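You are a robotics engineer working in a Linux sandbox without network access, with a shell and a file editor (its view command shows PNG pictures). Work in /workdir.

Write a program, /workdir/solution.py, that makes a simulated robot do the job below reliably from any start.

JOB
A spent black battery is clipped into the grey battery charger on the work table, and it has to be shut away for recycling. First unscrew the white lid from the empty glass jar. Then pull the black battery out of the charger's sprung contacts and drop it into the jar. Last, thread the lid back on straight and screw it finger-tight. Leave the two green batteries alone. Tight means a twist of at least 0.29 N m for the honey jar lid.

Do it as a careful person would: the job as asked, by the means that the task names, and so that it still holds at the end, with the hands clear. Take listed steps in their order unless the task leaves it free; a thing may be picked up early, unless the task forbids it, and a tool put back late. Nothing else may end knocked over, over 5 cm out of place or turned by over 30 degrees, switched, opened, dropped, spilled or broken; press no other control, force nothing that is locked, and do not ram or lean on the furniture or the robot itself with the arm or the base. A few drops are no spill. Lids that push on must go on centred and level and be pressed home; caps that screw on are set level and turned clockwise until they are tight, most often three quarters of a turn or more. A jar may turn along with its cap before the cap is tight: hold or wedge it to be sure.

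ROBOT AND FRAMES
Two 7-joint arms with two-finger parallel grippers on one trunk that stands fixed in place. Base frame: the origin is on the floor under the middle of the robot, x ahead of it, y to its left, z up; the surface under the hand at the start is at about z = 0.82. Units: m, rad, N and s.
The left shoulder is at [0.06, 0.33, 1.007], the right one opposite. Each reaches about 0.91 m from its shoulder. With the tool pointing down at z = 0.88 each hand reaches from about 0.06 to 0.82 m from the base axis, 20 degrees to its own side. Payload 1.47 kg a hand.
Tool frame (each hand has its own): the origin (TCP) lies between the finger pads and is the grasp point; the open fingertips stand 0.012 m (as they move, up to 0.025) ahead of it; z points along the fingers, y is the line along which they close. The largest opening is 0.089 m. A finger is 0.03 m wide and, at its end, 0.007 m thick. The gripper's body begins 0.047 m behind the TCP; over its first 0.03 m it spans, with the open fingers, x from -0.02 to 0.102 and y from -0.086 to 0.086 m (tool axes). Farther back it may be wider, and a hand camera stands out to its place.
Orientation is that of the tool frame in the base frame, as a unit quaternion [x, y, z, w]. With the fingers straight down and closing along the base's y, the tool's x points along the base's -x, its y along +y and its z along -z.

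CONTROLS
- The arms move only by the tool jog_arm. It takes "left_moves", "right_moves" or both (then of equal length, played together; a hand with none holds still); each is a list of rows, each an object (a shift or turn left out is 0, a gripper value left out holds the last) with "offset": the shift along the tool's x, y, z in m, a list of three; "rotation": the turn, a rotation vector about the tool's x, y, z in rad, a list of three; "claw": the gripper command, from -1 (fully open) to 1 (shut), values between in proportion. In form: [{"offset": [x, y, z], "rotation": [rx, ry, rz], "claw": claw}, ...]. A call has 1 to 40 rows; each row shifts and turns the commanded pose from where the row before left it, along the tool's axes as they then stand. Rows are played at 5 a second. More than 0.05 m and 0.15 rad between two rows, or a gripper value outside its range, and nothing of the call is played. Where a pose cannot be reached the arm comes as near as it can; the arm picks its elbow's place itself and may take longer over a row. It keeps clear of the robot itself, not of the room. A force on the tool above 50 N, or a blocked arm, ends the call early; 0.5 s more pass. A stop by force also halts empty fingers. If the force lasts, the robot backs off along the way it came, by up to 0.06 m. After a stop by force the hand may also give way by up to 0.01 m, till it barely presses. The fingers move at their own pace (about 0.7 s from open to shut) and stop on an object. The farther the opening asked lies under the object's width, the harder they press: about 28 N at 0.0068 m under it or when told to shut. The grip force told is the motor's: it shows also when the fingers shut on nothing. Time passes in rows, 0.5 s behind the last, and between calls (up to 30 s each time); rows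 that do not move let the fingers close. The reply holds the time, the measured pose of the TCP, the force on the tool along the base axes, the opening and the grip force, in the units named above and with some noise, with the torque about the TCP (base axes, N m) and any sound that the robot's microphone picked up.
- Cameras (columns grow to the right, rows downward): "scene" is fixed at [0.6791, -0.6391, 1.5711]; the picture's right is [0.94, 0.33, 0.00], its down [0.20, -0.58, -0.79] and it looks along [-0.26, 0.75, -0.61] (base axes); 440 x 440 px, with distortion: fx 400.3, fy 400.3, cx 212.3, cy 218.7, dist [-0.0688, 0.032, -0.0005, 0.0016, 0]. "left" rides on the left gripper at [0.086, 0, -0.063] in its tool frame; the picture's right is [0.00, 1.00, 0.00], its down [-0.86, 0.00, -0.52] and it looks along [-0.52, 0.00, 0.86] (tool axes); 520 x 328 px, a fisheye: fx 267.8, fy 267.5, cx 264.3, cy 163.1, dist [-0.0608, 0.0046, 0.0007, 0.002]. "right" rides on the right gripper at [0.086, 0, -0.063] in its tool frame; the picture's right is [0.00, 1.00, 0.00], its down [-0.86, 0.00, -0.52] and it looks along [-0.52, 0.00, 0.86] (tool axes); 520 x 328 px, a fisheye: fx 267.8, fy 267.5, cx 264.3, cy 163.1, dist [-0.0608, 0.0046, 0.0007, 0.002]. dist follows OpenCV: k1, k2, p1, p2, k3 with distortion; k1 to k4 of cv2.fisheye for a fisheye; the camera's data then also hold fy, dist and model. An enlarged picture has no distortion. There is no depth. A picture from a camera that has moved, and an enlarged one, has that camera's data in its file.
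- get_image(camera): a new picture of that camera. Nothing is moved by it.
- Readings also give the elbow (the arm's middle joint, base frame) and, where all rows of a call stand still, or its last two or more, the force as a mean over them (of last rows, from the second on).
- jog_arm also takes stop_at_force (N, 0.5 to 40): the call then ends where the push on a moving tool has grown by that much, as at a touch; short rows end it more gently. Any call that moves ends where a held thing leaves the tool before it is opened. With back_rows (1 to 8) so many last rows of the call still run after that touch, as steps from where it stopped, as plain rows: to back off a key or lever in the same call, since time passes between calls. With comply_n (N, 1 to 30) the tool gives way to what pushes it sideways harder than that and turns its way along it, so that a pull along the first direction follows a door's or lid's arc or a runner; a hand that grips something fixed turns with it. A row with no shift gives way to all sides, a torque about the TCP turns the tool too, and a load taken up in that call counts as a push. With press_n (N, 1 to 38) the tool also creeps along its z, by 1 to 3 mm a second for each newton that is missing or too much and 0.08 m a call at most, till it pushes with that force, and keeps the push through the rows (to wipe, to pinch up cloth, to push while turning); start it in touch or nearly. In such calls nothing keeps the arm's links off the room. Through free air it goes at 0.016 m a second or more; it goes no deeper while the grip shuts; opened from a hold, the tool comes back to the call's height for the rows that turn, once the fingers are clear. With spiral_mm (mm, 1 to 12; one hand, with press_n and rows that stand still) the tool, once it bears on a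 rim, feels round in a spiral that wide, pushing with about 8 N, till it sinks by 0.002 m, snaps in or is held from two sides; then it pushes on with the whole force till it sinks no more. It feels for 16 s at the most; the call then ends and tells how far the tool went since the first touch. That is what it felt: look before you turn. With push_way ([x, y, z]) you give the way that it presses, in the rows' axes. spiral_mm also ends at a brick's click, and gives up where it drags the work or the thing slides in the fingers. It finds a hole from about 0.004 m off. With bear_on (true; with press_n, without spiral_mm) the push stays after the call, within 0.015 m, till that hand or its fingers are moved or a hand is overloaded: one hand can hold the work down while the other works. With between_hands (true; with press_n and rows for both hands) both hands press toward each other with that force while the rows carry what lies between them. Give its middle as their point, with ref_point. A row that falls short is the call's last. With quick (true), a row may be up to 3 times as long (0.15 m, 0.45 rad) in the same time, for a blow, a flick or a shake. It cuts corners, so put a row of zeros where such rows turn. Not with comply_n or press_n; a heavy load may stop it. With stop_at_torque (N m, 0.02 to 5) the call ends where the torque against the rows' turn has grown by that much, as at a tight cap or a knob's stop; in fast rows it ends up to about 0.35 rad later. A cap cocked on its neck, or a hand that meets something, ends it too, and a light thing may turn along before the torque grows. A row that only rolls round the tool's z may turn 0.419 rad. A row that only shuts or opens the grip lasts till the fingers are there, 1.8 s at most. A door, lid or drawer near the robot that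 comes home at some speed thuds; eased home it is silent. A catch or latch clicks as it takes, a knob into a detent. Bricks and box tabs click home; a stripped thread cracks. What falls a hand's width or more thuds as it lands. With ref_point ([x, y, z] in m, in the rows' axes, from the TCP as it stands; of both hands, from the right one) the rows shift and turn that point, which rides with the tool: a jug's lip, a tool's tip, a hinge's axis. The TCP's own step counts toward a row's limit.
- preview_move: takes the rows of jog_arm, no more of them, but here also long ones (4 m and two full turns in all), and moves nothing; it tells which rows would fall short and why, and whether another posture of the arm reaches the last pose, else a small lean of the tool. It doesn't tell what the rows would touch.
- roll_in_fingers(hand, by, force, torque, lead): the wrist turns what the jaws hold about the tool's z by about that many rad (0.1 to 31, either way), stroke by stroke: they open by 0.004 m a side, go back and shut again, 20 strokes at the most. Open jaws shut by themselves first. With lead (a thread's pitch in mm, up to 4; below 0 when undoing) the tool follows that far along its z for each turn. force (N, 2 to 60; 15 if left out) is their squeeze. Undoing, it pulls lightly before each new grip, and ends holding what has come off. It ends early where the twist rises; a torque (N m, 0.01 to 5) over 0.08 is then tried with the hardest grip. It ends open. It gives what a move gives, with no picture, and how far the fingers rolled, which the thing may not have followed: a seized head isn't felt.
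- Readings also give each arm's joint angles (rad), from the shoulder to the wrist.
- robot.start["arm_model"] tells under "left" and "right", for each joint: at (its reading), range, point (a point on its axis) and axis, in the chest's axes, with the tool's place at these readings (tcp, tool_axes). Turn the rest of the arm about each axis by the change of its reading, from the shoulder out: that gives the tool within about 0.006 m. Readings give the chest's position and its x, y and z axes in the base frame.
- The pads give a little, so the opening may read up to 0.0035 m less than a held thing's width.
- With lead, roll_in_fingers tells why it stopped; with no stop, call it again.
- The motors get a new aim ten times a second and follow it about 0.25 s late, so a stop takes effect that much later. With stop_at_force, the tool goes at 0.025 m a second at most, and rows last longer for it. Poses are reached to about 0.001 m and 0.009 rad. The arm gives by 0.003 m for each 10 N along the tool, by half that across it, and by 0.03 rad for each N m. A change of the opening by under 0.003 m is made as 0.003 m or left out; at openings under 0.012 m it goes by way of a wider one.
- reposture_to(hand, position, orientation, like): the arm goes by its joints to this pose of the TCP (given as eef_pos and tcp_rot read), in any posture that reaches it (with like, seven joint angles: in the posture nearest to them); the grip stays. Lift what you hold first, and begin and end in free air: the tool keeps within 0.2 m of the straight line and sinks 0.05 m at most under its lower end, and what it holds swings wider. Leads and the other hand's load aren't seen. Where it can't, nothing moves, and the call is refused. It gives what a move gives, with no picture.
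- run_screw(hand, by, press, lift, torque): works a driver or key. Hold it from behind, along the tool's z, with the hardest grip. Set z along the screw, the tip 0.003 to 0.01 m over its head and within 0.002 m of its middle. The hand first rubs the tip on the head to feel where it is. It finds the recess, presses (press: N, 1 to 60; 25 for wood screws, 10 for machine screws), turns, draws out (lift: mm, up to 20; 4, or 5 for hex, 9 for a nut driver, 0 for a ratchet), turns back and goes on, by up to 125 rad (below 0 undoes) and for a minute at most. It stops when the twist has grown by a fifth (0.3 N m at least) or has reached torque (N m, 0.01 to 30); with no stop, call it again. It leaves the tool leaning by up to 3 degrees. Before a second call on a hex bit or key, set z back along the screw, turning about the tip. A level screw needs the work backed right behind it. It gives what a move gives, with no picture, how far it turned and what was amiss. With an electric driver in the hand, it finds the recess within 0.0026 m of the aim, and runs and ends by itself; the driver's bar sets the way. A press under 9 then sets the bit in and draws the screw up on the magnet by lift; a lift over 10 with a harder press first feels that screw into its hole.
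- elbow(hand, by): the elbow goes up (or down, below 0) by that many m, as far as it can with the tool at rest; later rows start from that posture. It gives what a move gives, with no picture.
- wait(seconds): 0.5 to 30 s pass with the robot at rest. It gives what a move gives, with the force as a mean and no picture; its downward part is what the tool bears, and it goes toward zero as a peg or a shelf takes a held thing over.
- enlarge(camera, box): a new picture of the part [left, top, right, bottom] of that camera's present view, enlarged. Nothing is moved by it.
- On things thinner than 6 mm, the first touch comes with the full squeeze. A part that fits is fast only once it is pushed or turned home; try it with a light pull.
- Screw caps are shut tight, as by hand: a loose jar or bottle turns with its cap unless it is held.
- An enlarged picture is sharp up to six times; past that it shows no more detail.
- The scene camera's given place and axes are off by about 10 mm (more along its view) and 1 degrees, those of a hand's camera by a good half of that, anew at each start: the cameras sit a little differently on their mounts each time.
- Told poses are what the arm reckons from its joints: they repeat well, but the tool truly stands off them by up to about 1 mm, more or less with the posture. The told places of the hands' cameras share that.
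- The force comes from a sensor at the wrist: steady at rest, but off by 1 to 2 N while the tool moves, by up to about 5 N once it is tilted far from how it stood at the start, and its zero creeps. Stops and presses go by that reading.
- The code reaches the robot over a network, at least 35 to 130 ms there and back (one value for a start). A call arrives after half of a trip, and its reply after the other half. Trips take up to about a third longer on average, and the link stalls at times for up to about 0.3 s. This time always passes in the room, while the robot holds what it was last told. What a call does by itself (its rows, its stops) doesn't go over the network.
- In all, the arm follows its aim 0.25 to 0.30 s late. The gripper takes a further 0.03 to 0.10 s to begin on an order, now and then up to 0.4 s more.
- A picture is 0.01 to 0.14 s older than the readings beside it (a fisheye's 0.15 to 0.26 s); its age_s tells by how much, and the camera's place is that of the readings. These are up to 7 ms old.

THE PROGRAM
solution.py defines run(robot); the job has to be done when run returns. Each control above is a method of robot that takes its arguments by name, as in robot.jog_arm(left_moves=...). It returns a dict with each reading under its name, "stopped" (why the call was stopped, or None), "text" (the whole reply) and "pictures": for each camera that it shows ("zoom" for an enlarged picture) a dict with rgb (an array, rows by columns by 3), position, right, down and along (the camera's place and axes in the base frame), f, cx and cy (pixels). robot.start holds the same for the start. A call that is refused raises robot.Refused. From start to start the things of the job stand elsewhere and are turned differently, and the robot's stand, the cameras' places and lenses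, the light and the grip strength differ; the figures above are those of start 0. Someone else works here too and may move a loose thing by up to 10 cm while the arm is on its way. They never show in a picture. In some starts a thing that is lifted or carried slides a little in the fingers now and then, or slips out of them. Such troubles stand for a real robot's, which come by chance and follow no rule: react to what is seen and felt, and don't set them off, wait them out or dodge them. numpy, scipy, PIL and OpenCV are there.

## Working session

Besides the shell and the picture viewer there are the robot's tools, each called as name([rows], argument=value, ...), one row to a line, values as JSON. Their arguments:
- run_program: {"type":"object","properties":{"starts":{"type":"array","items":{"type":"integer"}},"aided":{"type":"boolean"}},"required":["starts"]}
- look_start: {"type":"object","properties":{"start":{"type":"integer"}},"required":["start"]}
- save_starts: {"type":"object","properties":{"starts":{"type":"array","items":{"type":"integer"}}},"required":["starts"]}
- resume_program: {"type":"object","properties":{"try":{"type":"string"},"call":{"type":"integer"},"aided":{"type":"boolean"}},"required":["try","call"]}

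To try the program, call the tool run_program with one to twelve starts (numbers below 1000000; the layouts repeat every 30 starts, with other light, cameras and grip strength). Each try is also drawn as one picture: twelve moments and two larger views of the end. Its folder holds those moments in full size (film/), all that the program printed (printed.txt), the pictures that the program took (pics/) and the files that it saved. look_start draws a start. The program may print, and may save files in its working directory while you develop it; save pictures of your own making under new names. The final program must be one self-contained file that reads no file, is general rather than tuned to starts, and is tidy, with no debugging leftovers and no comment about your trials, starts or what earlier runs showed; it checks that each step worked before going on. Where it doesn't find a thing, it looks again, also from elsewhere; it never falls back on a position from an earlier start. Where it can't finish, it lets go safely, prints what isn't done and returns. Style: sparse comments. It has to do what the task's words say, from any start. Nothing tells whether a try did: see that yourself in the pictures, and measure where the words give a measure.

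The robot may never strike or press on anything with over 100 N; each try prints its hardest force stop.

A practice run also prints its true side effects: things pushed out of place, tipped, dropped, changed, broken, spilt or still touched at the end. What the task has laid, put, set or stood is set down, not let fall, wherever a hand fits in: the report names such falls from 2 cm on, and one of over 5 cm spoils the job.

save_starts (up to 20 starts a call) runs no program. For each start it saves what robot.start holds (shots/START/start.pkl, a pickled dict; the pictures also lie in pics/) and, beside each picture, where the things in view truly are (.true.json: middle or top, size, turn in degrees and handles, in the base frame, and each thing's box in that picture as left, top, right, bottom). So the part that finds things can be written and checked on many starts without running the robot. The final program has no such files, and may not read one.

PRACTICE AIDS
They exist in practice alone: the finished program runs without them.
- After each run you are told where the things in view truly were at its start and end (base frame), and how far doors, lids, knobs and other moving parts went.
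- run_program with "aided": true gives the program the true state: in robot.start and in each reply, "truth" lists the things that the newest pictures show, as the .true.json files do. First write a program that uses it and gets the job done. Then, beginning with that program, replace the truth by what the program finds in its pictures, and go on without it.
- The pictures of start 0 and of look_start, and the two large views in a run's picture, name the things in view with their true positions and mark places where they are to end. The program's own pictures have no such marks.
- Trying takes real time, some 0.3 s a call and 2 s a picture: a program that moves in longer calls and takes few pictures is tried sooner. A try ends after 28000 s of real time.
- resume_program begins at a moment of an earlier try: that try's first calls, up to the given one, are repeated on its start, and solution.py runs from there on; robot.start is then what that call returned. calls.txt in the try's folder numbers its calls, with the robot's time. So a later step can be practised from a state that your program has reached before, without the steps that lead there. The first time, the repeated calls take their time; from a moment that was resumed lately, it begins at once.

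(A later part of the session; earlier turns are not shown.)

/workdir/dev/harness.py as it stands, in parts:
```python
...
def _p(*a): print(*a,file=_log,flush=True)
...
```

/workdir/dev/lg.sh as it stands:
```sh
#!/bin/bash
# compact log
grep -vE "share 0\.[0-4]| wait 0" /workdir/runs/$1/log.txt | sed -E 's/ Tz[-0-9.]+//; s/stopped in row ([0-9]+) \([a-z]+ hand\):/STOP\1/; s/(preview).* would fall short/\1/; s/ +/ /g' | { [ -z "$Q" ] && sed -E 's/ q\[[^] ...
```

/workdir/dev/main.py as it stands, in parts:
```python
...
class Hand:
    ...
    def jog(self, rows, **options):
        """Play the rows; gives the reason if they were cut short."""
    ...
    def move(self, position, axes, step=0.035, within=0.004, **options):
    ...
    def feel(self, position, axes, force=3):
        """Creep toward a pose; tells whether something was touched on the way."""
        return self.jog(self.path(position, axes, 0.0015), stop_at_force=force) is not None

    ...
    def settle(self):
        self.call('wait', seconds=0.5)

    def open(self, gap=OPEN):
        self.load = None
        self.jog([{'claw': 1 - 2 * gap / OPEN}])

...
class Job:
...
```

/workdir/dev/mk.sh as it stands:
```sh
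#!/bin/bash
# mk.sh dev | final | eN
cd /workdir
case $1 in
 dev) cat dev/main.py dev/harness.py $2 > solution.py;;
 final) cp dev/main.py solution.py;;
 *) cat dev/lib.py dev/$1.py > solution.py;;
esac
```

```bash
cd /workdir && dev/lg.sh 019_start112
```

```text
 177.9 search r jog_ 4 p[0.4541 -0.2726 1.0935] g0.0887 F[-0.1 -0.1 0.0] 
 SEE collar r pic2 [0.4546 -0.1904 0.9114] share 0.94 err[-0.4 1.6 -1.0] tilt0
 180.8 locate_jar r jog_ 1 p[0.4552 -0.2804 1.0598] g0.0887 F[-0.3 0.0 0.1] 
 SEE collar r pic4 [0.4546 -0.1903 0.9112] share 0.93 err[-0.4 1.7 -1.2] tilt0
 183.4 cell_in_jar r jog_ 4 p[0.3799 -0.3790 1.1205] g0.0887 F[-0.2 -0.1 0.0] 
 187.4 cell_in_jar l jog_17 p[0.4621 -0.1607 0.9986] g0.0887 F[1.0 -0.3 -0.5] 
 SEE collar l pic6 [0.4547 -0.1930 0.9134] share 0.94 err[-0.3 -1.0 1.0] tilt0
 INJAR 0.0
 190.8 cell_in_jar l jog_ 7 p[0.4717 -0.0939 1.0599] g0.0887 F[-0.3 0.1 -0.1] 
 192.7 find_cell l jog_ 6 p[0.6404 0.0295 1.0596] g0.0887 F[-0.4 -0.3 -0.2] 
 SEE fallen l pic17 [0.5625 0.0542 0.8263 1.5073] share 0.86 err[0.5 -1.8 -0.7] tilt52
 SEE fallen l pic19 [0.5626 0.0541 0.8267 1.5082] share 0.86 err[0.6 -1.9 -0.3] tilt52
 GRASP w0.05 s0.009 z[0.00 -0.00 -1.00] x[1.00 -0.06 0.00] final False cost 0.17 best 0.17
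 203.4 pick_cell l jog_14 p[0.5712 0.0524 0.9694] g0.0887 F[-0.1 0.0 -0.1] 
 204.4 pick_cell l jog_ 1 p[0.5718 0.0536 0.9697] g0.0577 F[0.0 0.3 0.2] 
 SEE fallen l pic21 [0.5618 0.0543 0.8275 1.5106] share 0.71 err[-0.2 -1.7 0.5] tilt52
 GRASP w0.05 s0 z[0.00 -0.00 -1.00] x[1.00 -0.06 0.00] final False cost 0.10 best 0.10
 206.7 pick_cell l jog_ 1 p[0.5618 0.0537 0.9555] g0.0577 F[-0.1 -0.1 -0.3] 
 207.5 pick_cell l jog_ 1 p[0.5619 0.0538 0.9553] g0.0577 F[-0.2 0.1 -0.2] 
 SEE fallen l pic23 [0.5621 0.0547 0.8274 1.5107] share 0.74 err[0.1 -1.3 0.4] tilt52
 210.1 pick_cell l jog_ 2 p[0.5619 0.0550 0.8893] g0.0577 F[-0.7 0.0 -0.1] 
 SEE fallen l pic25 [0.5621 0.0546 0.8277 1.4969] share 0.90 err[0.1 -1.4 0.7] tilt52
 212.3 pick_cell l jog_ 1 p[0.5619 0.0548 0.8898] g0.0577 F[-0.4 -0.1 -0.5] 
 213.3 pick_cell l jog_ 2 p[0.5616 0.0550 0.8618] g0.0577 F[-0.3 0.3 0.3] 
 214.1 pick_cell l jog_ 1 p[0.5624 0.0543 0.8620] g0.0577 F[-0.5 0.3 0.2] 
 217.5 pick_cell l jog_14 p[0.5627 0.0539 0.8430] g0.0577 F[-0.4 0.1 -0.1] 
 219.0 pick_cell l jog_ 1 p[0.5624 0.0543 0.8443] g0.0505 F[0.2 -0.5 2.4] 
 221.4 pick_cell l jog_ 4 p[0.5621 0.0542 0.8588] g0.0505 F[-0.3 0.0 -0.6] cell@[2 -1 17] tilt31 
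 222.8 pick_cell l jog_ 4 p[0.5625 0.0542 0.9649] g0.0505 F[0.0 -0.3 -0.7] cell@[1 -1 17] tilt31 
 224.2 lay_cell l jog_ 4 p[0.5619 0.0542 1.0806] g0.0505 F[-0.2 0.1 -0.9] cell@[2 -1 17] tilt31 
 226.7 lay_cell l jog_ 4 p[0.5781 0.0542 0.9643] g0.0505 F[-0.6 0.5 0.0] cell@[2 -1 17] tilt31 
 228.1 lay_cell l jog_ 4 p[0.5779 0.0546 0.8598] g0.0505 F[0.1 0.4 -0.4] cell@[2 -2 17] tilt31 
 231.5 lay_cell l jog_18 p[0.5782 0.0538 0.8442] g0.0505 F[-0.1 -0.1 0.3] cell@[2 -1 17] tilt31 STOP14 the force on the tool changed by as m
 232.4 lay_cell l jog_ 1 p[0.5782 0.0538 0.8442] g0.0577 F[-0.2 0.1 0.2] 
 233.6 lay_cell l jog_ 3 p[0.5778 0.0542 0.9137] g0.0577 F[-0.3 0.2 -0.4] 
 234.8 lay_cell l jog_ 3 p[0.5767 0.0538 1.0005] g0.0577 F[-0.6 0.4 0.2] 
 238.3 find_cell l jog_14 p[0.6412 0.0303 1.0607] g0.0577 F[-0.7 0.1 -0.3] 
 SEE cell l pic28 [0.5825 0.0361 0.8777 1.5898] share 0.52 err[2.5 -18.9 50.7] tilt27
 SEE fallen l pic34 [0.5807 0.0536 0.8246 1.5052] share 0.74 err[0.7 -1.4 -2.4] tilt27
 SEE fallen l pic38 [0.7195 -0.0522 0.8352 1.5759] share 0.52 err[139.5 -107.2 8.2] tilt27
 SEE fallen l pic40 [0.5806 0.0539 0.8239 1.5048] share 0.74 err[0.6 -1.1 -3.1] tilt27
 GRASP w0.05 s0 z[0.00 -0.00 -1.00] x[1.00 -0.07 0.00] final False cost 0.10 best 0.10
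 249.1 pick_cell l jog_13 p[0.5807 0.0534 0.9671] g0.0577 F[-0.2 0.4 -0.2] 
 249.9 pick_cell l jog_ 1 p[0.5808 0.0536 0.9670] g0.0577 F[-0.3 0.5 0.1] 
 SEE fallen l pic42 [0.5789 0.0533 0.8273 1.4197] share 0.64 err[-1.1 -1.7 0.3] tilt27
 GRASP w0.05 s0 z[0.00 -0.00 -1.00] x[0.99 -0.15 0.00] final False cost 0.10 best 0.10
 252.3 pick_cell l jog_ 1 p[0.5788 0.0543 0.9542] g0.0577 F[-0.2 0.6 -0.3] 
 253.1 pick_cell l jog_ 1 p[0.5787 0.0539 0.9545] g0.0577 F[-0.2 0.2 -0.1] 
 SEE fallen l pic44 [0.5788 0.0534 0.8276 1.4101] share 0.69 err[-1.2 -1.6 0.6] tilt27
 255.6 pick_cell l jog_ 2 p[0.5794 0.0530 0.8906] g0.0577 F[-0.5 0.1 0.0] 
 SEE fallen l pic46 [0.5802 0.0532 0.8269 1.5172] share 0.90 err[0.2 -1.8 -0.1] tilt27
 258.0 pick_cell l jog_ 1 p[0.5790 0.0534 0.8905] g0.0577 F[-0.3 0.4 0.1] 
 258.9 pick_cell l jog_ 2 p[0.5809 0.0529 0.8613] g0.0577 F[-0.4 0.1 0.2] 
 259.7 pick_cell l jog_ 1 p[0.5809 0.0529 0.8616] g0.0577 F[-0.2 0.2 0.2] 
 263.3 pick_cell l jog_14 p[0.5800 0.0537 0.8430] g0.0577 F[-0.6 0.5 0.1] STOP14 the force on the tool changed by as much as was asked; the 
 264.1 pick_cell l jog_ 1 p[0.5801 0.0534 0.8439] g0.0577 F[-0.8 0.3 0.1] 
 265.6 pick_cell l jog_ 1 p[0.5804 0.0531 0.8444] g0.0505 F[-0.4 0.4 2.2] 
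 268.0 pick_cell l jog_ 4 p[0.5801 0.0531 0.8595] g0.0505 F[-0.5 -0.1 -0.7] cell@[-0 -1 18] tilt27 
 269.4 pick_cell l jog_ 4 p[0.5799 0.0537 0.9653] g0.0505 F[0.0 -0.2 -1.1] cell@[0 -1 17] tilt27 
 270.9 lay_cell l jog_ 4 p[0.5800 0.0536 1.0796] g0.0505 F[-0.6 0.2 -0.2] cell@[1 -1 17] tilt27 
 273.4 lay_cell l jog_ 4 p[0.6096 0.0541 0.9658] g0.0505 F[-0.4 -0.1 -0.4] cell@[0 -1 17] tilt27 
 274.9 lay_cell l jog_ 4 p[0.6091 0.0540 0.8587] g0.0505 F[0.2 0.0 -0.2] cell@[1 -1 18] tilt27 
 278.0 lay_cell l jog_17 p[0.6102 0.0537 0.8445] g0.0505 F[-0.3 0.3 0.5] cell@[-0 -1 18] tilt27 STOP12 the force on the tool changed by as m
 278.9 lay_cell l jog_ 1 p[0.6102 0.0537 0.8445] g0.0580 F[-0.7 0.2 0.3] 
 279.9 lay_cell l jog_ 2 p[0.6107 0.0543 0.9149] g0.0580 F[-0.3 -0.1 0.2] 
 281.1 lay_cell l jog_ 3 p[0.6107 0.0534 0.9991] g0.0580 F[0.0 0.1 -0.4] 
 284.7 find_cell l jog_14 p[0.6401 0.0303 1.0608] g0.0580 F[-0.6 0.1 0.0] 
 SEE fallen l pic59 [0.6108 0.0541 0.8244 1.5109] share 0.95 err[0.8 -0.9 -2.6] tilt27
 SEE fallen l pic61 [0.6108 0.0540 0.8247 1.5113] share 0.90 err[0.8 -1.0 -2.3] tilt27
 GRASP w0.0145 s0 z[0.00 -0.00 -1.00] x[-0.06 -1.00 0.00] final True cost 0.04 best 0.04
 293.8 pick_cell l jog_ 4 p[0.6104 0.0537 0.9691] g0.0580 F[0.2 0.0 -0.1] 
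 294.7 pick_cell l jog_ 1 p[0.6105 0.0536 0.9695] g0.0400 F[-0.3 0.1 0.1] 
 SEE fallen l pic63 [0.6107 0.0547 0.8250 1.5113] share 0.98 err[0.7 -0.3 -2.0] tilt27
 GRASP w0.0145 s0 z[0.00 -0.00 -1.00] x[-0.06 -1.00 0.00] final True cost 0.04 best 0.04
 297.1 pick_cell l jog_ 1 p[0.6116 0.0552 0.9550] g0.0400 F[-0.2 0.4 0.3] 
 297.9 pick_cell l jog_ 1 p[0.6115 0.0552 0.9550] g0.0400 F[-0.3 0.1 -0.1] 
 SEE fallen l pic65 [0.6109 0.0548 0.8251 1.5112] share 0.98 err[0.9 -0.2 -1.9] tilt27
 300.3 pick_cell l jog_ 2 p[0.6113 0.0550 0.8904] g0.0400 F[-0.5 0.2 0.4] 
 SEE fallen l pic67 [0.6108 0.0549 0.8258 1.5130] share 0.95 err[0.8 -0.1 -1.2] tilt27
 302.9 pick_cell l jog_ 1 p[0.6106 0.0551 0.8896] g0.0220 F[-0.3 0.1 0.2] 
 303.9 pick_cell l jog_ 2 p[0.6106 0.0544 0.8637] g0.0220 F[-0.6 0.2 0.3] 
 307.4 pick_cell l jog_14 p[0.6107 0.0539 0.8463] g0.0220 F[-0.4 0.2 0.7] STOP14 the force on the tool changed by as much as was asked; the 
 308.2 pick_cell l jog_ 1 p[0.6107 0.0541 0.8475] g0.0220 F[-0.4 0.2 0.4] 
 309.4 pick_cell l jog_ 1 p[0.6107 0.0541 0.8475] g0.0000 F[-0.3 0.5 0.3] 
!! Trouble: the left fingers closed to 0.0 m
 311.2 withdraw r jog_ 1 p[0.3804 -0.3783 1.1206] g0.0887 F[0.0 0.2 -0.1] 
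 312.0 withdraw r jog_ 1 p[0.3804 -0.3783 1.1206] g0.0887 F[-0.2 0.0 -0.1] 
 313.1 withdraw l jog_ 1 p[0.6107 0.0541 0.8475] g0.0149 F[-0.4 0.2 0.4] 
 314.3 withdraw l jog_ 3 p[0.6110 0.0547 0.9178] g0.0149 F[-0.5 0.0 0.2] 
 315.5 withdraw l jog_ 3 p[0.6105 0.0540 0.9986] g0.0149 F[0.0 0.1 -0.3] 
 318.7 withdraw l jog_13 p[0.3691 0.3805 1.1196] g0.0149 F[-0.3 0.1 0.2] 
 320.1 withdraw l jog_ 1 p[0.3692 0.3805 1.1201] g0.0887 F[-0.4 -0.2 0.1] 
 321.7 search r jog_ 4 p[0.4543 -0.2728 1.0923] g0.0887 F[0.0 0.0 -0.1] 
 SEE collar r pic69 [0.4545 -0.1903 0.9112] share 0.94 err[-0.5 1.7 -1.2] tilt0
 323.8 locate_jar r jog_ 1 p[0.4547 -0.2809 1.0601] g0.0887 F[0.2 0.2 0.0] 
 SEE collar r pic71 [0.4544 -0.1903 0.9115] share 0.93 err[-0.6 1.7 -0.9] tilt0
 326.4 cell_in_jar r jog_ 4 p[0.3795 -0.3800 1.1198] g0.0887 F[-0.2 0.0 -0.5] 
 330.3 cell_in_jar l jog_17 p[0.4604 -0.1608 0.9990] g0.0887 F[1.4 0.1 -0.4] 
 SEE collar l pic73 [0.4545 -0.1925 0.9137] share 0.94 err[-0.5 -0.5 1.3] tilt0
 INJAR 0.0
 333.5 cell_in_jar l jog_ 7 p[0.4716 -0.0945 1.0605] g0.0887 F[-0.7 0.2 -0.2] 
 335.4 find_cell l jog_ 6 p[0.6400 0.0293 1.0601] g0.0887 F[-0.9 -0.2 -0.1] 
 SEE cell l pic75 [0.6642 0.0513 0.8271 5.5157] share 0.88 err[0.2 -0.7 0.1] tilt171
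 SEE fallen l pic81 [0.6642 0.0515 0.8269 5.5164] share 0.90 err[0.2 -0.5 -0.1] tilt171
 SEE fallen l pic83 [0.6642 0.0515 0.8269 5.5166] share 0.88 err[0.2 -0.5 -0.1] tilt171
 GRASP w0.0145 s0 z[0.00 0.00 -1.00] x[0.72 -0.69 0.00] final True cost 0.00 best 0.00
 343.6 pick_cell l jog_ 8 p[0.6638 0.0520 0.9713] g0.0887 F[-0.6 -0.2 0.1] 
 344.7 pick_cell l jog_ 1 p[0.6639 0.0518 0.9715] g0.0400 F[-0.2 0.2 -0.1] 
 SEE fallen l pic85 [0.6629 0.0517 0.8265 5.5113] share 1.00 err[-1.1 -0.3 -0.5] tilt171
 GRASP w0.0145 s0 z[0.00 0.00 -1.00] x[0.72 -0.70 0.00] final True cost 0.00 best 0.00
 347.2 pick_cell l jog_ 1 p[0.6632 0.0512 0.9565] g0.0400 F[-0.4 0.1 0.2] 
 347.9 pick_cell l jog_ 1 p[0.6633 0.0515 0.9564] g0.0400 F[-0.5 0.1 0.2] 
 SEE fallen l pic87 [0.6629 0.0518 0.8267 5.5106] share 1.00 err[-1.1 -0.2 -0.3] tilt171
 350.5 pick_cell l jog_ 2 p[0.6626 0.0522 0.8908] g0.0400 F[-0.2 0.2 -0.1] 
 SEE fallen l pic89 [0.6629 0.0519 0.8271 5.5111] share 1.00 err[-1.1 -0.1 0.1] tilt171
 353.1 pick_cell l jog_ 1 p[0.6626 0.0521 0.8912] g0.0220 F[-0.2 0.1 0.4] 
 354.0 pick_cell l jog_ 2 p[0.6631 0.0511 0.8645] g0.0220 F[-0.9 -0.2 0.2] 
 357.8 pick_cell l jog_14 p[0.6635 0.0519 0.8468] g0.0220 F[-0.6 0.5 0.7] STOP14 the force on the tool changed by as much as was asked; the 
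 358.5 pick_cell l jog_ 1 p[0.6636 0.0518 0.8473] g0.0220 F[-0.3 -0.1 -0.2] 
 359.5 pick_cell l jog_ 1 p[0.6637 0.0517 0.8477] g0.0143 F[-0.6 0.1 0.3] 
 361.9 pick_cell l jog_ 4 p[0.6638 0.0515 0.8634] g0.0139 F[-0.1 0.1 -0.2] cell@[-0 -1 20] tilt171 
 363.1 pick_cell l jog_ 3 p[0.6629 0.0513 0.9647] g0.0139 F[-0.2 0.0 -0.7] cell@[-0 -0 21] tilt172 
 365.3 drop_cell l jog_ 8 p[0.5998 0.0510 0.9652] g0.0139 F[-0.7 -0.1 0.0] cell@[-0 1 20] tilt166 
 368.5 drop_cell l jog_13 p[0.4727 -0.0938 0.9865] g0.0139 F[1.7 -0.9 -1.3] cell@[0 0 19] tilt102 
 370.7 search r jog_ 4 p[0.4541 -0.2742 1.0927] g0.0887 F[-0.2 0.0 -0.2] 
 SEE collar r pic91 [0.4546 -0.1903 0.9115] share 0.94 err[-0.4 1.7 -0.9] tilt0
 372.8 locate_jar r jog_ 1 p[0.4539 -0.2802 1.0599] g0.0887 F[-0.1 -0.3 0.4] 
 SEE collar r pic93 [0.4544 -0.1903 0.9112] share 0.90 err[-0.6 1.7 -1.2] tilt0
 376.2 drop_cell l jog_ 4 p[0.4588 -0.1694 0.9856] g0.0139 F[1.7 -1.1 -1.2] cell@[0 1 19] tilt101 
 SEE collar r pic95 [0.4544 -0.1903 0.9113] share 0.93 err[-0.6 1.7 -1.1] tilt0
 379.2 drop_cell l jog_ 2 p[0.4572 -0.1697 0.9519] g0.0139 F[1.9 -1.2 -0.9] cell@[0 -0 19] tilt102 
 SEE collar r pic97 [0.4544 -0.1905 0.9116] share 0.84 err[-0.6 1.5 -0.8] tilt0
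 381.4 drop_cell l jog_ 1 p[0.4572 -0.1697 0.9521] g0.0291 F[1.9 -1.1 -0.6] heard: thud 
 382.4 drop_cell l jog_ 2 p[0.4608 -0.1509 0.9997] g0.0291 F[1.6 -1.2 -0.6] 
 383.6 drop_cell l jog_ 1 p[0.4610 -0.1510 1.0002] g0.0887 F[1.6 -1.0 -0.8] 
 385.7 cell_in_jar r jog_ 4 p[0.3805 -0.3792 1.1195] g0.0887 F[-0.2 -0.1 0.1] 
 387.5 cell_in_jar l jog_ 5 p[0.4604 -0.1613 1.0005] g0.0887 F[0.6 -0.2 0.2] 
 SEE collar l pic99 [0.4548 -0.1926 0.9139] share 0.96 err[-0.2 -0.6 1.5] tilt0
 INJAR 0.09
 390.7 cell_in_jar l jog_ 7 p[0.4723 -0.0937 1.0606] g0.0887 F[-0.4 0.3 0.3] 
!! True
```

```bash
cd /workdir && grep -E " 30[0-9]\.[0-9] s" runs/019_start112/calls.txt; cat > dev/x_a.py <<'EOF'

def run(robot):
    job=Job(robot); l=job.left
    def show(): _p('   ',_S['truth'].get('cell',{}).get('centre'),_S['truth'].get('cell',{}).get('yaw'))
    l.settle(); show()
    l.open(0.0225); show()
    l.move(np.array([0.6106,0.0548,0.8637]),l.axes,step=0.015,within=0.0006); show()
    l.feel(np.array([0.6106,0.0548,0.8428]),l.axes); show()
    l.jog([{'offset':[0,0,-0.0007]}]); show()
    l.jog([{'claw':1}]); show()
    l.settle(); show()
EOF
bash dev/mk.sh dev dev/x_a.py
```

```text
301 300.3 s jog_arm
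302 301.4 s wait
303 301.4 s get_image
304 301.5 s enlarge
305 302.9 s jog_arm
306 303.9 s jog_arm
307 307.4 s jog_arm
308 308.2 s jog_arm
309 309.4 s jog_arm
```

```bash
cd /workdir; wc -l dev/main.py; sed -n 1,420p dev/main.py
```

```text
1022 dev/main.py
"""Unscrew the jar's lid, drop the black battery into the jar and screw the lid back on.

The left hand holds the jar and fetches the battery; the right hand works the lid.
"""
import copy
import itertools

import cv2
import numpy as np
from scipy.optimize import least_squares
from scipy.spatial.transform import Rotation

UP = np.array([0.0, 0.0, 1.0])
TABLE = 0.82
LEFT_SHOULDER = np.array([0.06, 0.33, 1.007])

JAR_WIDTH = 0.069
JAR_GRIP = TABLE + 0.066
RIM = TABLE + 0.108
COLLAR_TOP = TABLE + 0.0924
SHUT_TOP = TABLE + 0.1104
LID_WIDTH = 0.059
LID_HEIGHT = 0.015
LID_GRIP = 0.0085  # TCP above the top of the lid
THREAD_PITCH = 0.004
THREAD_RISE = 0.0035
TIGHT = 0.45
CELL_WIDTH = 0.0145
CELL_LENGTH = 0.05

OPEN = 0.089
CARRY = 0.965
SIDE_PITCH = np.radians(12)
ATTEMPTS = 6


class Mishap(Exception):
    """A step went wrong and may be tried again."""


# Geometry

def unit(vector):
    return np.asarray(vector, float) / np.linalg.norm(vector)


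def turn(vector):
    return Rotation.from_rotvec(vector).as_matrix()


def turn_of(matrix):
    return Rotation.from_matrix(matrix).as_rotvec()


def level(heading):
    return np.array([np.cos(heading), np.sin(heading), 0.0])


def at_height(point, z):
    return np.array([point[0], point[1], z])


def apart(a, b):
    return np.hypot(a[0] - b[0], a[1] - b[1])


def frame(z, x):
    z = unit(z)
    x = unit(x - z * (x @ z))
    return np.column_stack([x, np.cross(z, x), z])


def aim(heading, pitch):
    """Tool axes that point along a heading, pitched down, with the camera on top."""
    ahead = level(heading)
    return frame(ahead * np.cos(pitch) - UP * np.sin(pitch), ahead * np.sin(pitch) + UP * np.cos(pitch))


def circle(count, first=0.0):
    angles = first + np.linspace(0, 2 * np.pi, count, endpoint=False)
    return np.column_stack([np.cos(angles), np.sin(angles), np.zeros(count)])


def lattice(*ranges):
    return np.stack(np.meshgrid(*ranges, indexing='ij'), -1).reshape(-1, len(ranges))


def patch(radius, step=0.002):
    steps = np.arange(-radius, radius + step, step)
    points = lattice(steps, steps, [0.0])
    return points[np.linalg.norm(points, axis=1) <= radius]


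def fingertip(gap):
    """How far the fingertips stand ahead of the TCP at this opening."""
    return np.sqrt(0.055 ** 2 - (gap / 2 - 0.009) ** 2) - 0.030


DOWN = aim(-np.pi / 2, np.pi / 2)


def outstretched(position):
    """Fingers down, but leaning out the more the farther ahead the hand is."""
    return turn([0, -1.5 * np.clip(position[0] - 0.34, 0, 0.33), 0]) @ DOWN


# Pictures

def sample(image, pixels):
    flat = np.asarray(pixels, np.float32).reshape(-1, 1, 2)
    parts = [cv2.remap(image, flat[i:i + 30000], None, cv2.INTER_LINEAR,
                       borderMode=cv2.BORDER_CONSTANT, borderValue=(np.nan,) * 3)
             for i in range(0, len(flat), 30000)]
    return np.concatenate(parts).reshape(pixels.shape[:-1] + image.shape[2:])


def contrast(bright, dark, limit, least=0.0):
    return np.clip(np.nan_to_num(bright - dark), least, limit)


class View:
    """A hand camera's picture and the place it was taken from."""

    def __init__(self, picture):
        self.rgb = cv2.GaussianBlur(np.asarray(picture['rgb'], np.float32), (0, 0), 0.7)
        self.position = np.array(picture['position'], float)
        self.axes = np.column_stack([picture[name] for name in ('right', 'down', 'along')])
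        self.focal = np.array([picture['f'], picture.get('fy', picture['f'])])
        self.centre = np.array([picture['cx'], picture['cy']])
        self.fisheye = picture['dist'] if picture.get('model') == 'fisheye' else None

    def remounted(self, error):
        view = copy.copy(self)
        view.position = self.position + self.axes @ error[:3]
        view.axes = self.axes @ turn(error[3:])
        return view

    def project(self, points):
        local = (points - self.position) @ self.axes
        if self.fisheye is None:
            return local[..., :2] / np.maximum(local[..., 2:], 1e-6) * self.focal + self.centre
        radius = np.linalg.norm(local[..., :2], axis=-1, keepdims=True) + 1e-12
        angle = np.arctan2(radius, local[..., 2:])
        bent = angle * (1 + sum(k * angle ** (2 * i + 2) for i, k in enumerate(self.fisheye)))
        return local[..., :2] * bent / radius * self.focal + self.centre

    def colours(self, points):
        return sample(self.rgb, self.project(points))

    def normals(self, points, tangents, brighter):
        """Pixels of outline points, and their unit normals toward the brighter side."""
        pixels = self.project(points)
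        along = self.project(points + 1e-4 * tangents) - pixels
        across = np.stack([along[:, 1], -along[:, 0]], -1)
        across /= np.linalg.norm(across, axis=1, keepdims=True) + 1e-12
        side = ((self.project(points + 1e-4 * brighter) - pixels) * across).sum(1, keepdims=True)
        return pixels, across * np.sign(side)

    def agreement(self, outline, shifts, channels, probe, limit, signed=True):
        """How well the outline lies on rising edges after each of the shifts; probe in pixels."""
        image = np.log(cv2.GaussianBlur(self.rgb, (0, 0), 0.4 * probe) + 20)
        across = self.normals(*outline)[1] * probe
        pixels = self.project(outline[0] + shifts[:, None])
        rise = contrast(*[(sample(image, pixels + way) * channels).sum(-1) for way in (across, -across)], limit, -limit)
        return (rise if signed else abs(rise)).sum(1)

    def edges(self, outline, channels, reach, signed=True):
        """The strongest rising edge within reach pixels of each outline point."""
        pixels, normals = self.normals(*outline)
        steps = np.arange(-reach - 1, reach + 1.01, 0.5)
        profile = (sample(self.rgb, pixels + normals * steps[:, None, None]) * channels).sum(-1).T
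        rise = np.nan_to_num(profile[:, 4:] - profile[:, :-4])
        rise = rise if signed else abs(rise)
        peak = np.clip(rise.argmax(1), 1, rise.shape[1] - 2)
        before, top, after = (rise[np.arange(len(peak)), peak + i] for i in (-1, 0, 1))
        fraction = np.clip(0.5 * (before - after) / np.minimum(before - 2 * top + after, -1e-6), -1, 1)
        return pixels + normals * (steps[peak + 2] + 0.5 * fraction)[:, None], normals, top


class Plan:
    """A picture laid flat on a level plane, as log brightness of its weakest and strongest channel."""

    def __init__(self, view, middle, half, step):
        self.step = step
        self.margin = int(0.04 / step)
        count = int(half / step) + self.margin
        steps = np.arange(-count, count + 1) * step
        points = middle + np.stack(np.meshgrid(steps, steps, [0.0], indexing='ij'), -1)[:, :, 0]
        rgb = view.colours(points)
        self.white, self.light = np.log(rgb.min(-1) + 15), np.log(rgb.max(-1) + 15)
        self.points = self.shifted(points, np.zeros(2))

    def shifted(self, layer, offset):
        row, column = self.margin + np.round(offset[:2] / self.step).astype(int)
        size = len(layer) - 2 * self.margin
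        return layer[row:row + size, column:column + size]

    def peaks(self, score, floor, count=5):
        score = score.astype(np.float32)
        width = 2 * int(0.006 / self.step) + 1
        tops = np.argwhere((score >= cv2.dilate(score, np.ones((width, width)))) & (score > floor))
        chosen = []
        for top in sorted(map(tuple, tops), key=lambda index: -score[index]):
            if all(apart(self.points[top], self.points[other]) > 0.01 for other in chosen):
                chosen.append(top)
            if len(chosen) == count:
                break
        return chosen


class Lid:
    """The white lid, white down to depth. State: the middle of its top, then optionally its tilt about x and y."""

    channels = np.array([0.0, 0.0, 1.0])
    cues = 1
    signed = False
    size = 0.045
    radius = 0.0296
    rounding = 0.00022

    def __init__(self, depth):
        self.depth = depth

    def spoke_contrast(self, white):
        return contrast(np.minimum(white(self.radius - 0.004), white(self.radius / 3)), white(self.radius + 0.005), 0.3)

    def candidates(self, view, middle, half):
        plan = Plan(view, middle, half, 0.0015)
        score = np.mean([self.spoke_contrast(lambda radius: plan.shifted(plan.white, spoke * radius))
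                         for spoke in circle(24)], 0)
        return [plan.points[top] for top in plan.peaks(score, 0.1)]

    def variants(self, state):
        if len(state) == 3:
            return [state]
        return [state + np.r_[0, 0, 0, tilt, 0] for tilt in np.linspace(-0.4, 0.4, 17)]

    def outline(self, state, view):
        axes = turn(np.r_[state[3:], 0.0]) if len(state) > 3 else np.eye(3)
        toward = (view.position - state[:3]) @ axes
        spokes = circle(60, np.arctan2(toward[1], toward[0])) @ axes.T
        spokes = np.r_[spokes, spokes[:11], spokes[-10:]]
        points = state[:3] + spokes * self.radius
        points[:60] -= (spokes[:60] + axes[:, 2]) * self.rounding
        points[60:] -= axes[:, 2] * self.depth
        return points, np.cross(axes[:, 2], spokes), -spokes

    def looks_right(self, state, view):
        face = view.colours(state[:3] + patch(0.8 * self.radius, 0.004))
        return np.mean(face.min(-1) > 0.6 * np.nanmax(face)) > 0.8


class Collar(Lid):
    """The white ring round the open jar's clear neck. State: the middle of its top."""

    signed = True
    bore = 0.0266

    def spoke_contrast(self, white):
        beside = np.maximum(white(self.bore - 0.005), white(self.radius + 0.005))
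        return contrast(white((self.radius + self.bore) / 2), beside, 0.3)

    def outline(self, state, view):
        toward = view.position - state
        spokes = circle(60, np.arctan2(toward[1], toward[0]))
        near = spokes @ toward > 1e-9
        outer = state + spokes * self.radius - np.outer(near, UP) * self.depth
        inner = state + spokes[near] * self.bore
        return np.r_[outer, inner], np.cross(UP, np.r_[spokes, spokes[near]]), np.r_[-spokes, spokes[near]]

    def looks_right(self, state, view):
        return not super().looks_right(state, view)


class Cell:
    """A lying AA cell: black body, pale band. State: its middle and the heading of the band.

    Its outline is traced by brightness and, with two cues, again by being less yellow than the wood.
    """

    signed = True
    size = 0.04
    radius, band, foot, end = 0.0075, 0.0112, -0.023, 0.0245

    def __init__(self, cues):
        self.cues = cues
        self.channels = np.repeat([[1 / 3, 1 / 3, 1 / 3], [-0.5, -0.5, 1.0]][:cues], 42, axis=0)

    def candidates(self, view, middle, half):
        plan = Plan(view, middle + 0.004 * UP, half, 0.001)
        unprinted = np.ones((3, 3))
        pale, dark = cv2.dilate(plan.white, unprinted), cv2.erode(plan.light, unprinted)
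        headings = np.linspace(0, 2 * np.pi, 48, endpoint=False)
        scores = []
        for heading in headings:
            def at(layer, along, across=0.0):
                return plan.shifted(layer, level(heading) * along + level(heading + np.pi / 2) * across)
            band = np.min([at(pale, 0.0165, b) for b in (-0.005, 0.005)], 0)
            body = np.max([at(dark, a, b) for a in (-0.018, -0.006, 0.007) for b in (-0.005, 0.005)], 0)
            score = contrast(band, body, 1.0, -1.0) + contrast(at(plan.light, -0.024), body, 0.6)
            for side in (-0.0115, 0.0115):
                score += 0.5 * contrast(band, at(plan.white, 0.0165, side), 0.6)
                score += 0.25 * sum(contrast(at(plan.light, a, side), body, 0.5) for a in (-0.015, 0.003))
            scores.append(score)
        best = np.argmax(scores, 0)
        return [np.r_[plan.points[top] - 0.004 * UP, headings[best[top]]]
                for top in plan.peaks(np.max(scores, 0), 1.1)]

    def variants(self, state):
        return [state + np.r_[0, 0, 0, swing] for swing in np.linspace(-0.24, 0.24, 9)]

    def bearings(self, state, view):
        axis = level(state[3])
        toward = view.position - state[:3]
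        toward -= axis * (toward @ axis)
        return axis, unit(toward), np.cross(axis, unit(toward)), np.linalg.norm(toward)

    def outline(self, state, view):
        axis, toward, across, distance = self.bearings(state, view)
        near = self.radius / distance
        rows = []
        for dark, rings in ((1, (self.band, self.foot)), (-1, (self.end, -self.end)))[:self.cues]:
            for side in (1, -1):
                flank = side * across * np.sqrt(1 - near ** 2) + toward * near
                rows += [(axis * a + flank * self.radius, axis, -flank) for a in np.linspace(0.013, 0.020, 6)]
                rows += [(axis * a + flank * self.radius, axis, dark * flank) for a in np.linspace(-0.02, 0.008, 6)]
            for a in rings:
                for angle in np.linspace(-1, 1, 9):
                    spoke = toward * np.cos(angle) + across * np.sin(angle)
                    tangent = across * np.cos(angle) - toward * np.sin(angle)
                    rows.append((axis * a + spoke * self.radius, tangent, dark * np.sign(a) * axis))
        points, tangents, brighter = map(np.array, zip(*rows))
        return points + state[:3], tangents, brighter

    def looks_right(self, state, view):
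        axis, toward, across, _ = self.bearings(state, view)
        arc = [(toward * np.cos(angle) + across * np.sin(angle)) * self.radius for angle in np.linspace(-1, 1, 7)]
        body, band = (view.colours(np.array([state[:3] + axis * a + spoke for a in stations for spoke in arc]))
                      for stations in (np.linspace(-0.02, 0.008, 9), (0.013, 0.016, 0.019)))
        pale = np.percentile(band.min(-1), 70)
        return np.percentile(body.max(-1), 30) < 0.55 * pale and np.median(np.ptp(body, axis=-1)) < 0.15 * pale


LID, SHUT_LID, COLLAR = Lid(LID_HEIGHT), Lid(0.0197), Collar(0.002)
RAISED_CELL, FALLEN_CELL = Cell(1), Cell(2)


def align(shape, guess, view, depth):
    """The state near the guess, and within depth along the line of sight, that agrees best with the picture."""
    ray = guess[:3] - view.position
    across = np.arange(-0.007, 0.0071, 0.001)
    shifts = lattice(across, across, np.linspace(-depth, depth, 9)) @ frame(ray, view.axes[:, 0]).T
    probe = 0.001 * view.focal[0] / np.linalg.norm(ray)
    states = shape.variants(guess)
    scores = np.array([view.agreement(shape.outline(state, view), shifts, shape.channels, probe, 0.4, shape.signed)
                       for state in states])
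    state, shift = np.unravel_index(scores.argmax(), scores.shape)
    return np.r_[states[state][:3] + shifts[shift], states[state][3:]]


def fit(shape, state, views):
    """Fit a shape's outline to the edges in the views; also gives the share of it that was seen."""
    for reach in (0.0016, 0.001, 0.0007):
        found = []
        for view in views:
            scale = view.focal[0] / np.linalg.norm(state[:3] - view.position)
            pixels, normals, rise = view.edges(shape.outline(state, view), shape.channels,
                                               max(2, round(reach * scale)), shape.signed)
            found.append((pixels, normals / scale, np.clip((rise - 4) / 20, 0, 1)))
        weights = np.concatenate([weight for _, _, weight in found])

        def misses(trial):
            return np.concatenate([((view.project(shape.outline(trial, view)[0]) - pixels) * normals).sum(1)
                                   for view, (pixels, normals, _) in zip(views, found)])
        room = np.r_[[0.008] * 3, [0.1] * (len(state) - 3)]
        state = least_squares(lambda trial: misses(trial) * weights, state, bounds=(state - room, state + room),
                              loss='cauchy', f_scale=max(reach / 6, 2e-4), x_scale=room, max_nfev=15).x
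    seen = (weights > 0.15) & (abs(misses(state)) < 0.0005)
    return state, seen.reshape(len(views), shape.cues, -1).any(1).mean()


def finger_outline(gap):
    """Edges of both fingers that the hand's own camera sees, in the tool frame."""
    edges = (([-0.01476, 0, -0.030], [-0.01476, 0, -0.006], 16, [0, -1, 0]),
             ([-0.010, 0, -0.0007], [0.009, 0, -0.0007], 12, [0, -1, 0]),
             ([0.015, 0.003, -0.00094], [0.015, 0.005, -0.00094], 5, [0, 0, 1]),
             ([0.01576, 0.00696, -0.010], [0.01576, 0.00696, -0.004], 6, [0, 1, 0]))
    rows = [np.array([point + [0, gap / 2, fingertip(gap)], unit(np.subtract(b, a)), brighter]) * [1, side, 1]
            for side in (1, -1) for a, b, count, brighter in edges for point in np.linspace(a, b, count)]
    return [np.array(part) for part in zip(*rows)]


def mount_error(views, outlines):
    """Shift and turn of a camera that lay the fingers' outlines on its pictures, and the share that fits."""
    red = np.array([1.0, 0.0, 0.0])
    shifts = lattice(*[np.arange(-r, r + 1e-6, 0.0015) for r in (0.018, 0.018, 0.027)])
    score = sum(view.agreement(outline, -shifts @ view.axes.T, red, view.focal[0] * 0.015, 3.0)
                for view, outline in zip(views, outlines))
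    error = np.r_[shifts[score.argmax()], 0, 0, 0]
    for reach in (0.025, 0.012, 0.006, 0.005):
        found = [view.remounted(error).edges(outline, red, max(3, round(reach * view.focal[0])))
                 for view, outline in zip(views, outlines)]

        def misses(trial):
            return np.concatenate([((view.remounted(trial).project(outline[0]) - pixels) * normals).sum(1)[rise > 20]
                                   for view, outline, (pixels, normals, rise) in zip(views, outlines, found)])
        error = least_squares(lambda trial: np.r_[misses(trial), trial[3:] / 0.02], error, loss='cauchy',
                              f_scale=reach * 80, x_scale=[1e-3] * 3 + [1e-2] * 3).x
    return error, (abs(misses(error)) < 1).sum() / sum(len(outline[0]) for outline in outlines)


def hand_points(gap):
    """Points on the fingers and on the front of the gripper's body, in the tool frame."""
    fingers = [lattice([-0.015, 0.015], [-half, 0, half], [z])
               for z, half in zip(np.linspace(0.025, -0.035, 4), gap / 2 + np.array([0.007, 0.015, 0.03, 0.042]))]
    body = lattice(np.linspace(-0.025, 0.102, 7), np.linspace(-1, 1, 7) * (gap / 2 + 0.042), [-0.047, -0.077, -0.11])
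    return np.concatenate(fingers + [body])


def tint(rgb):
```

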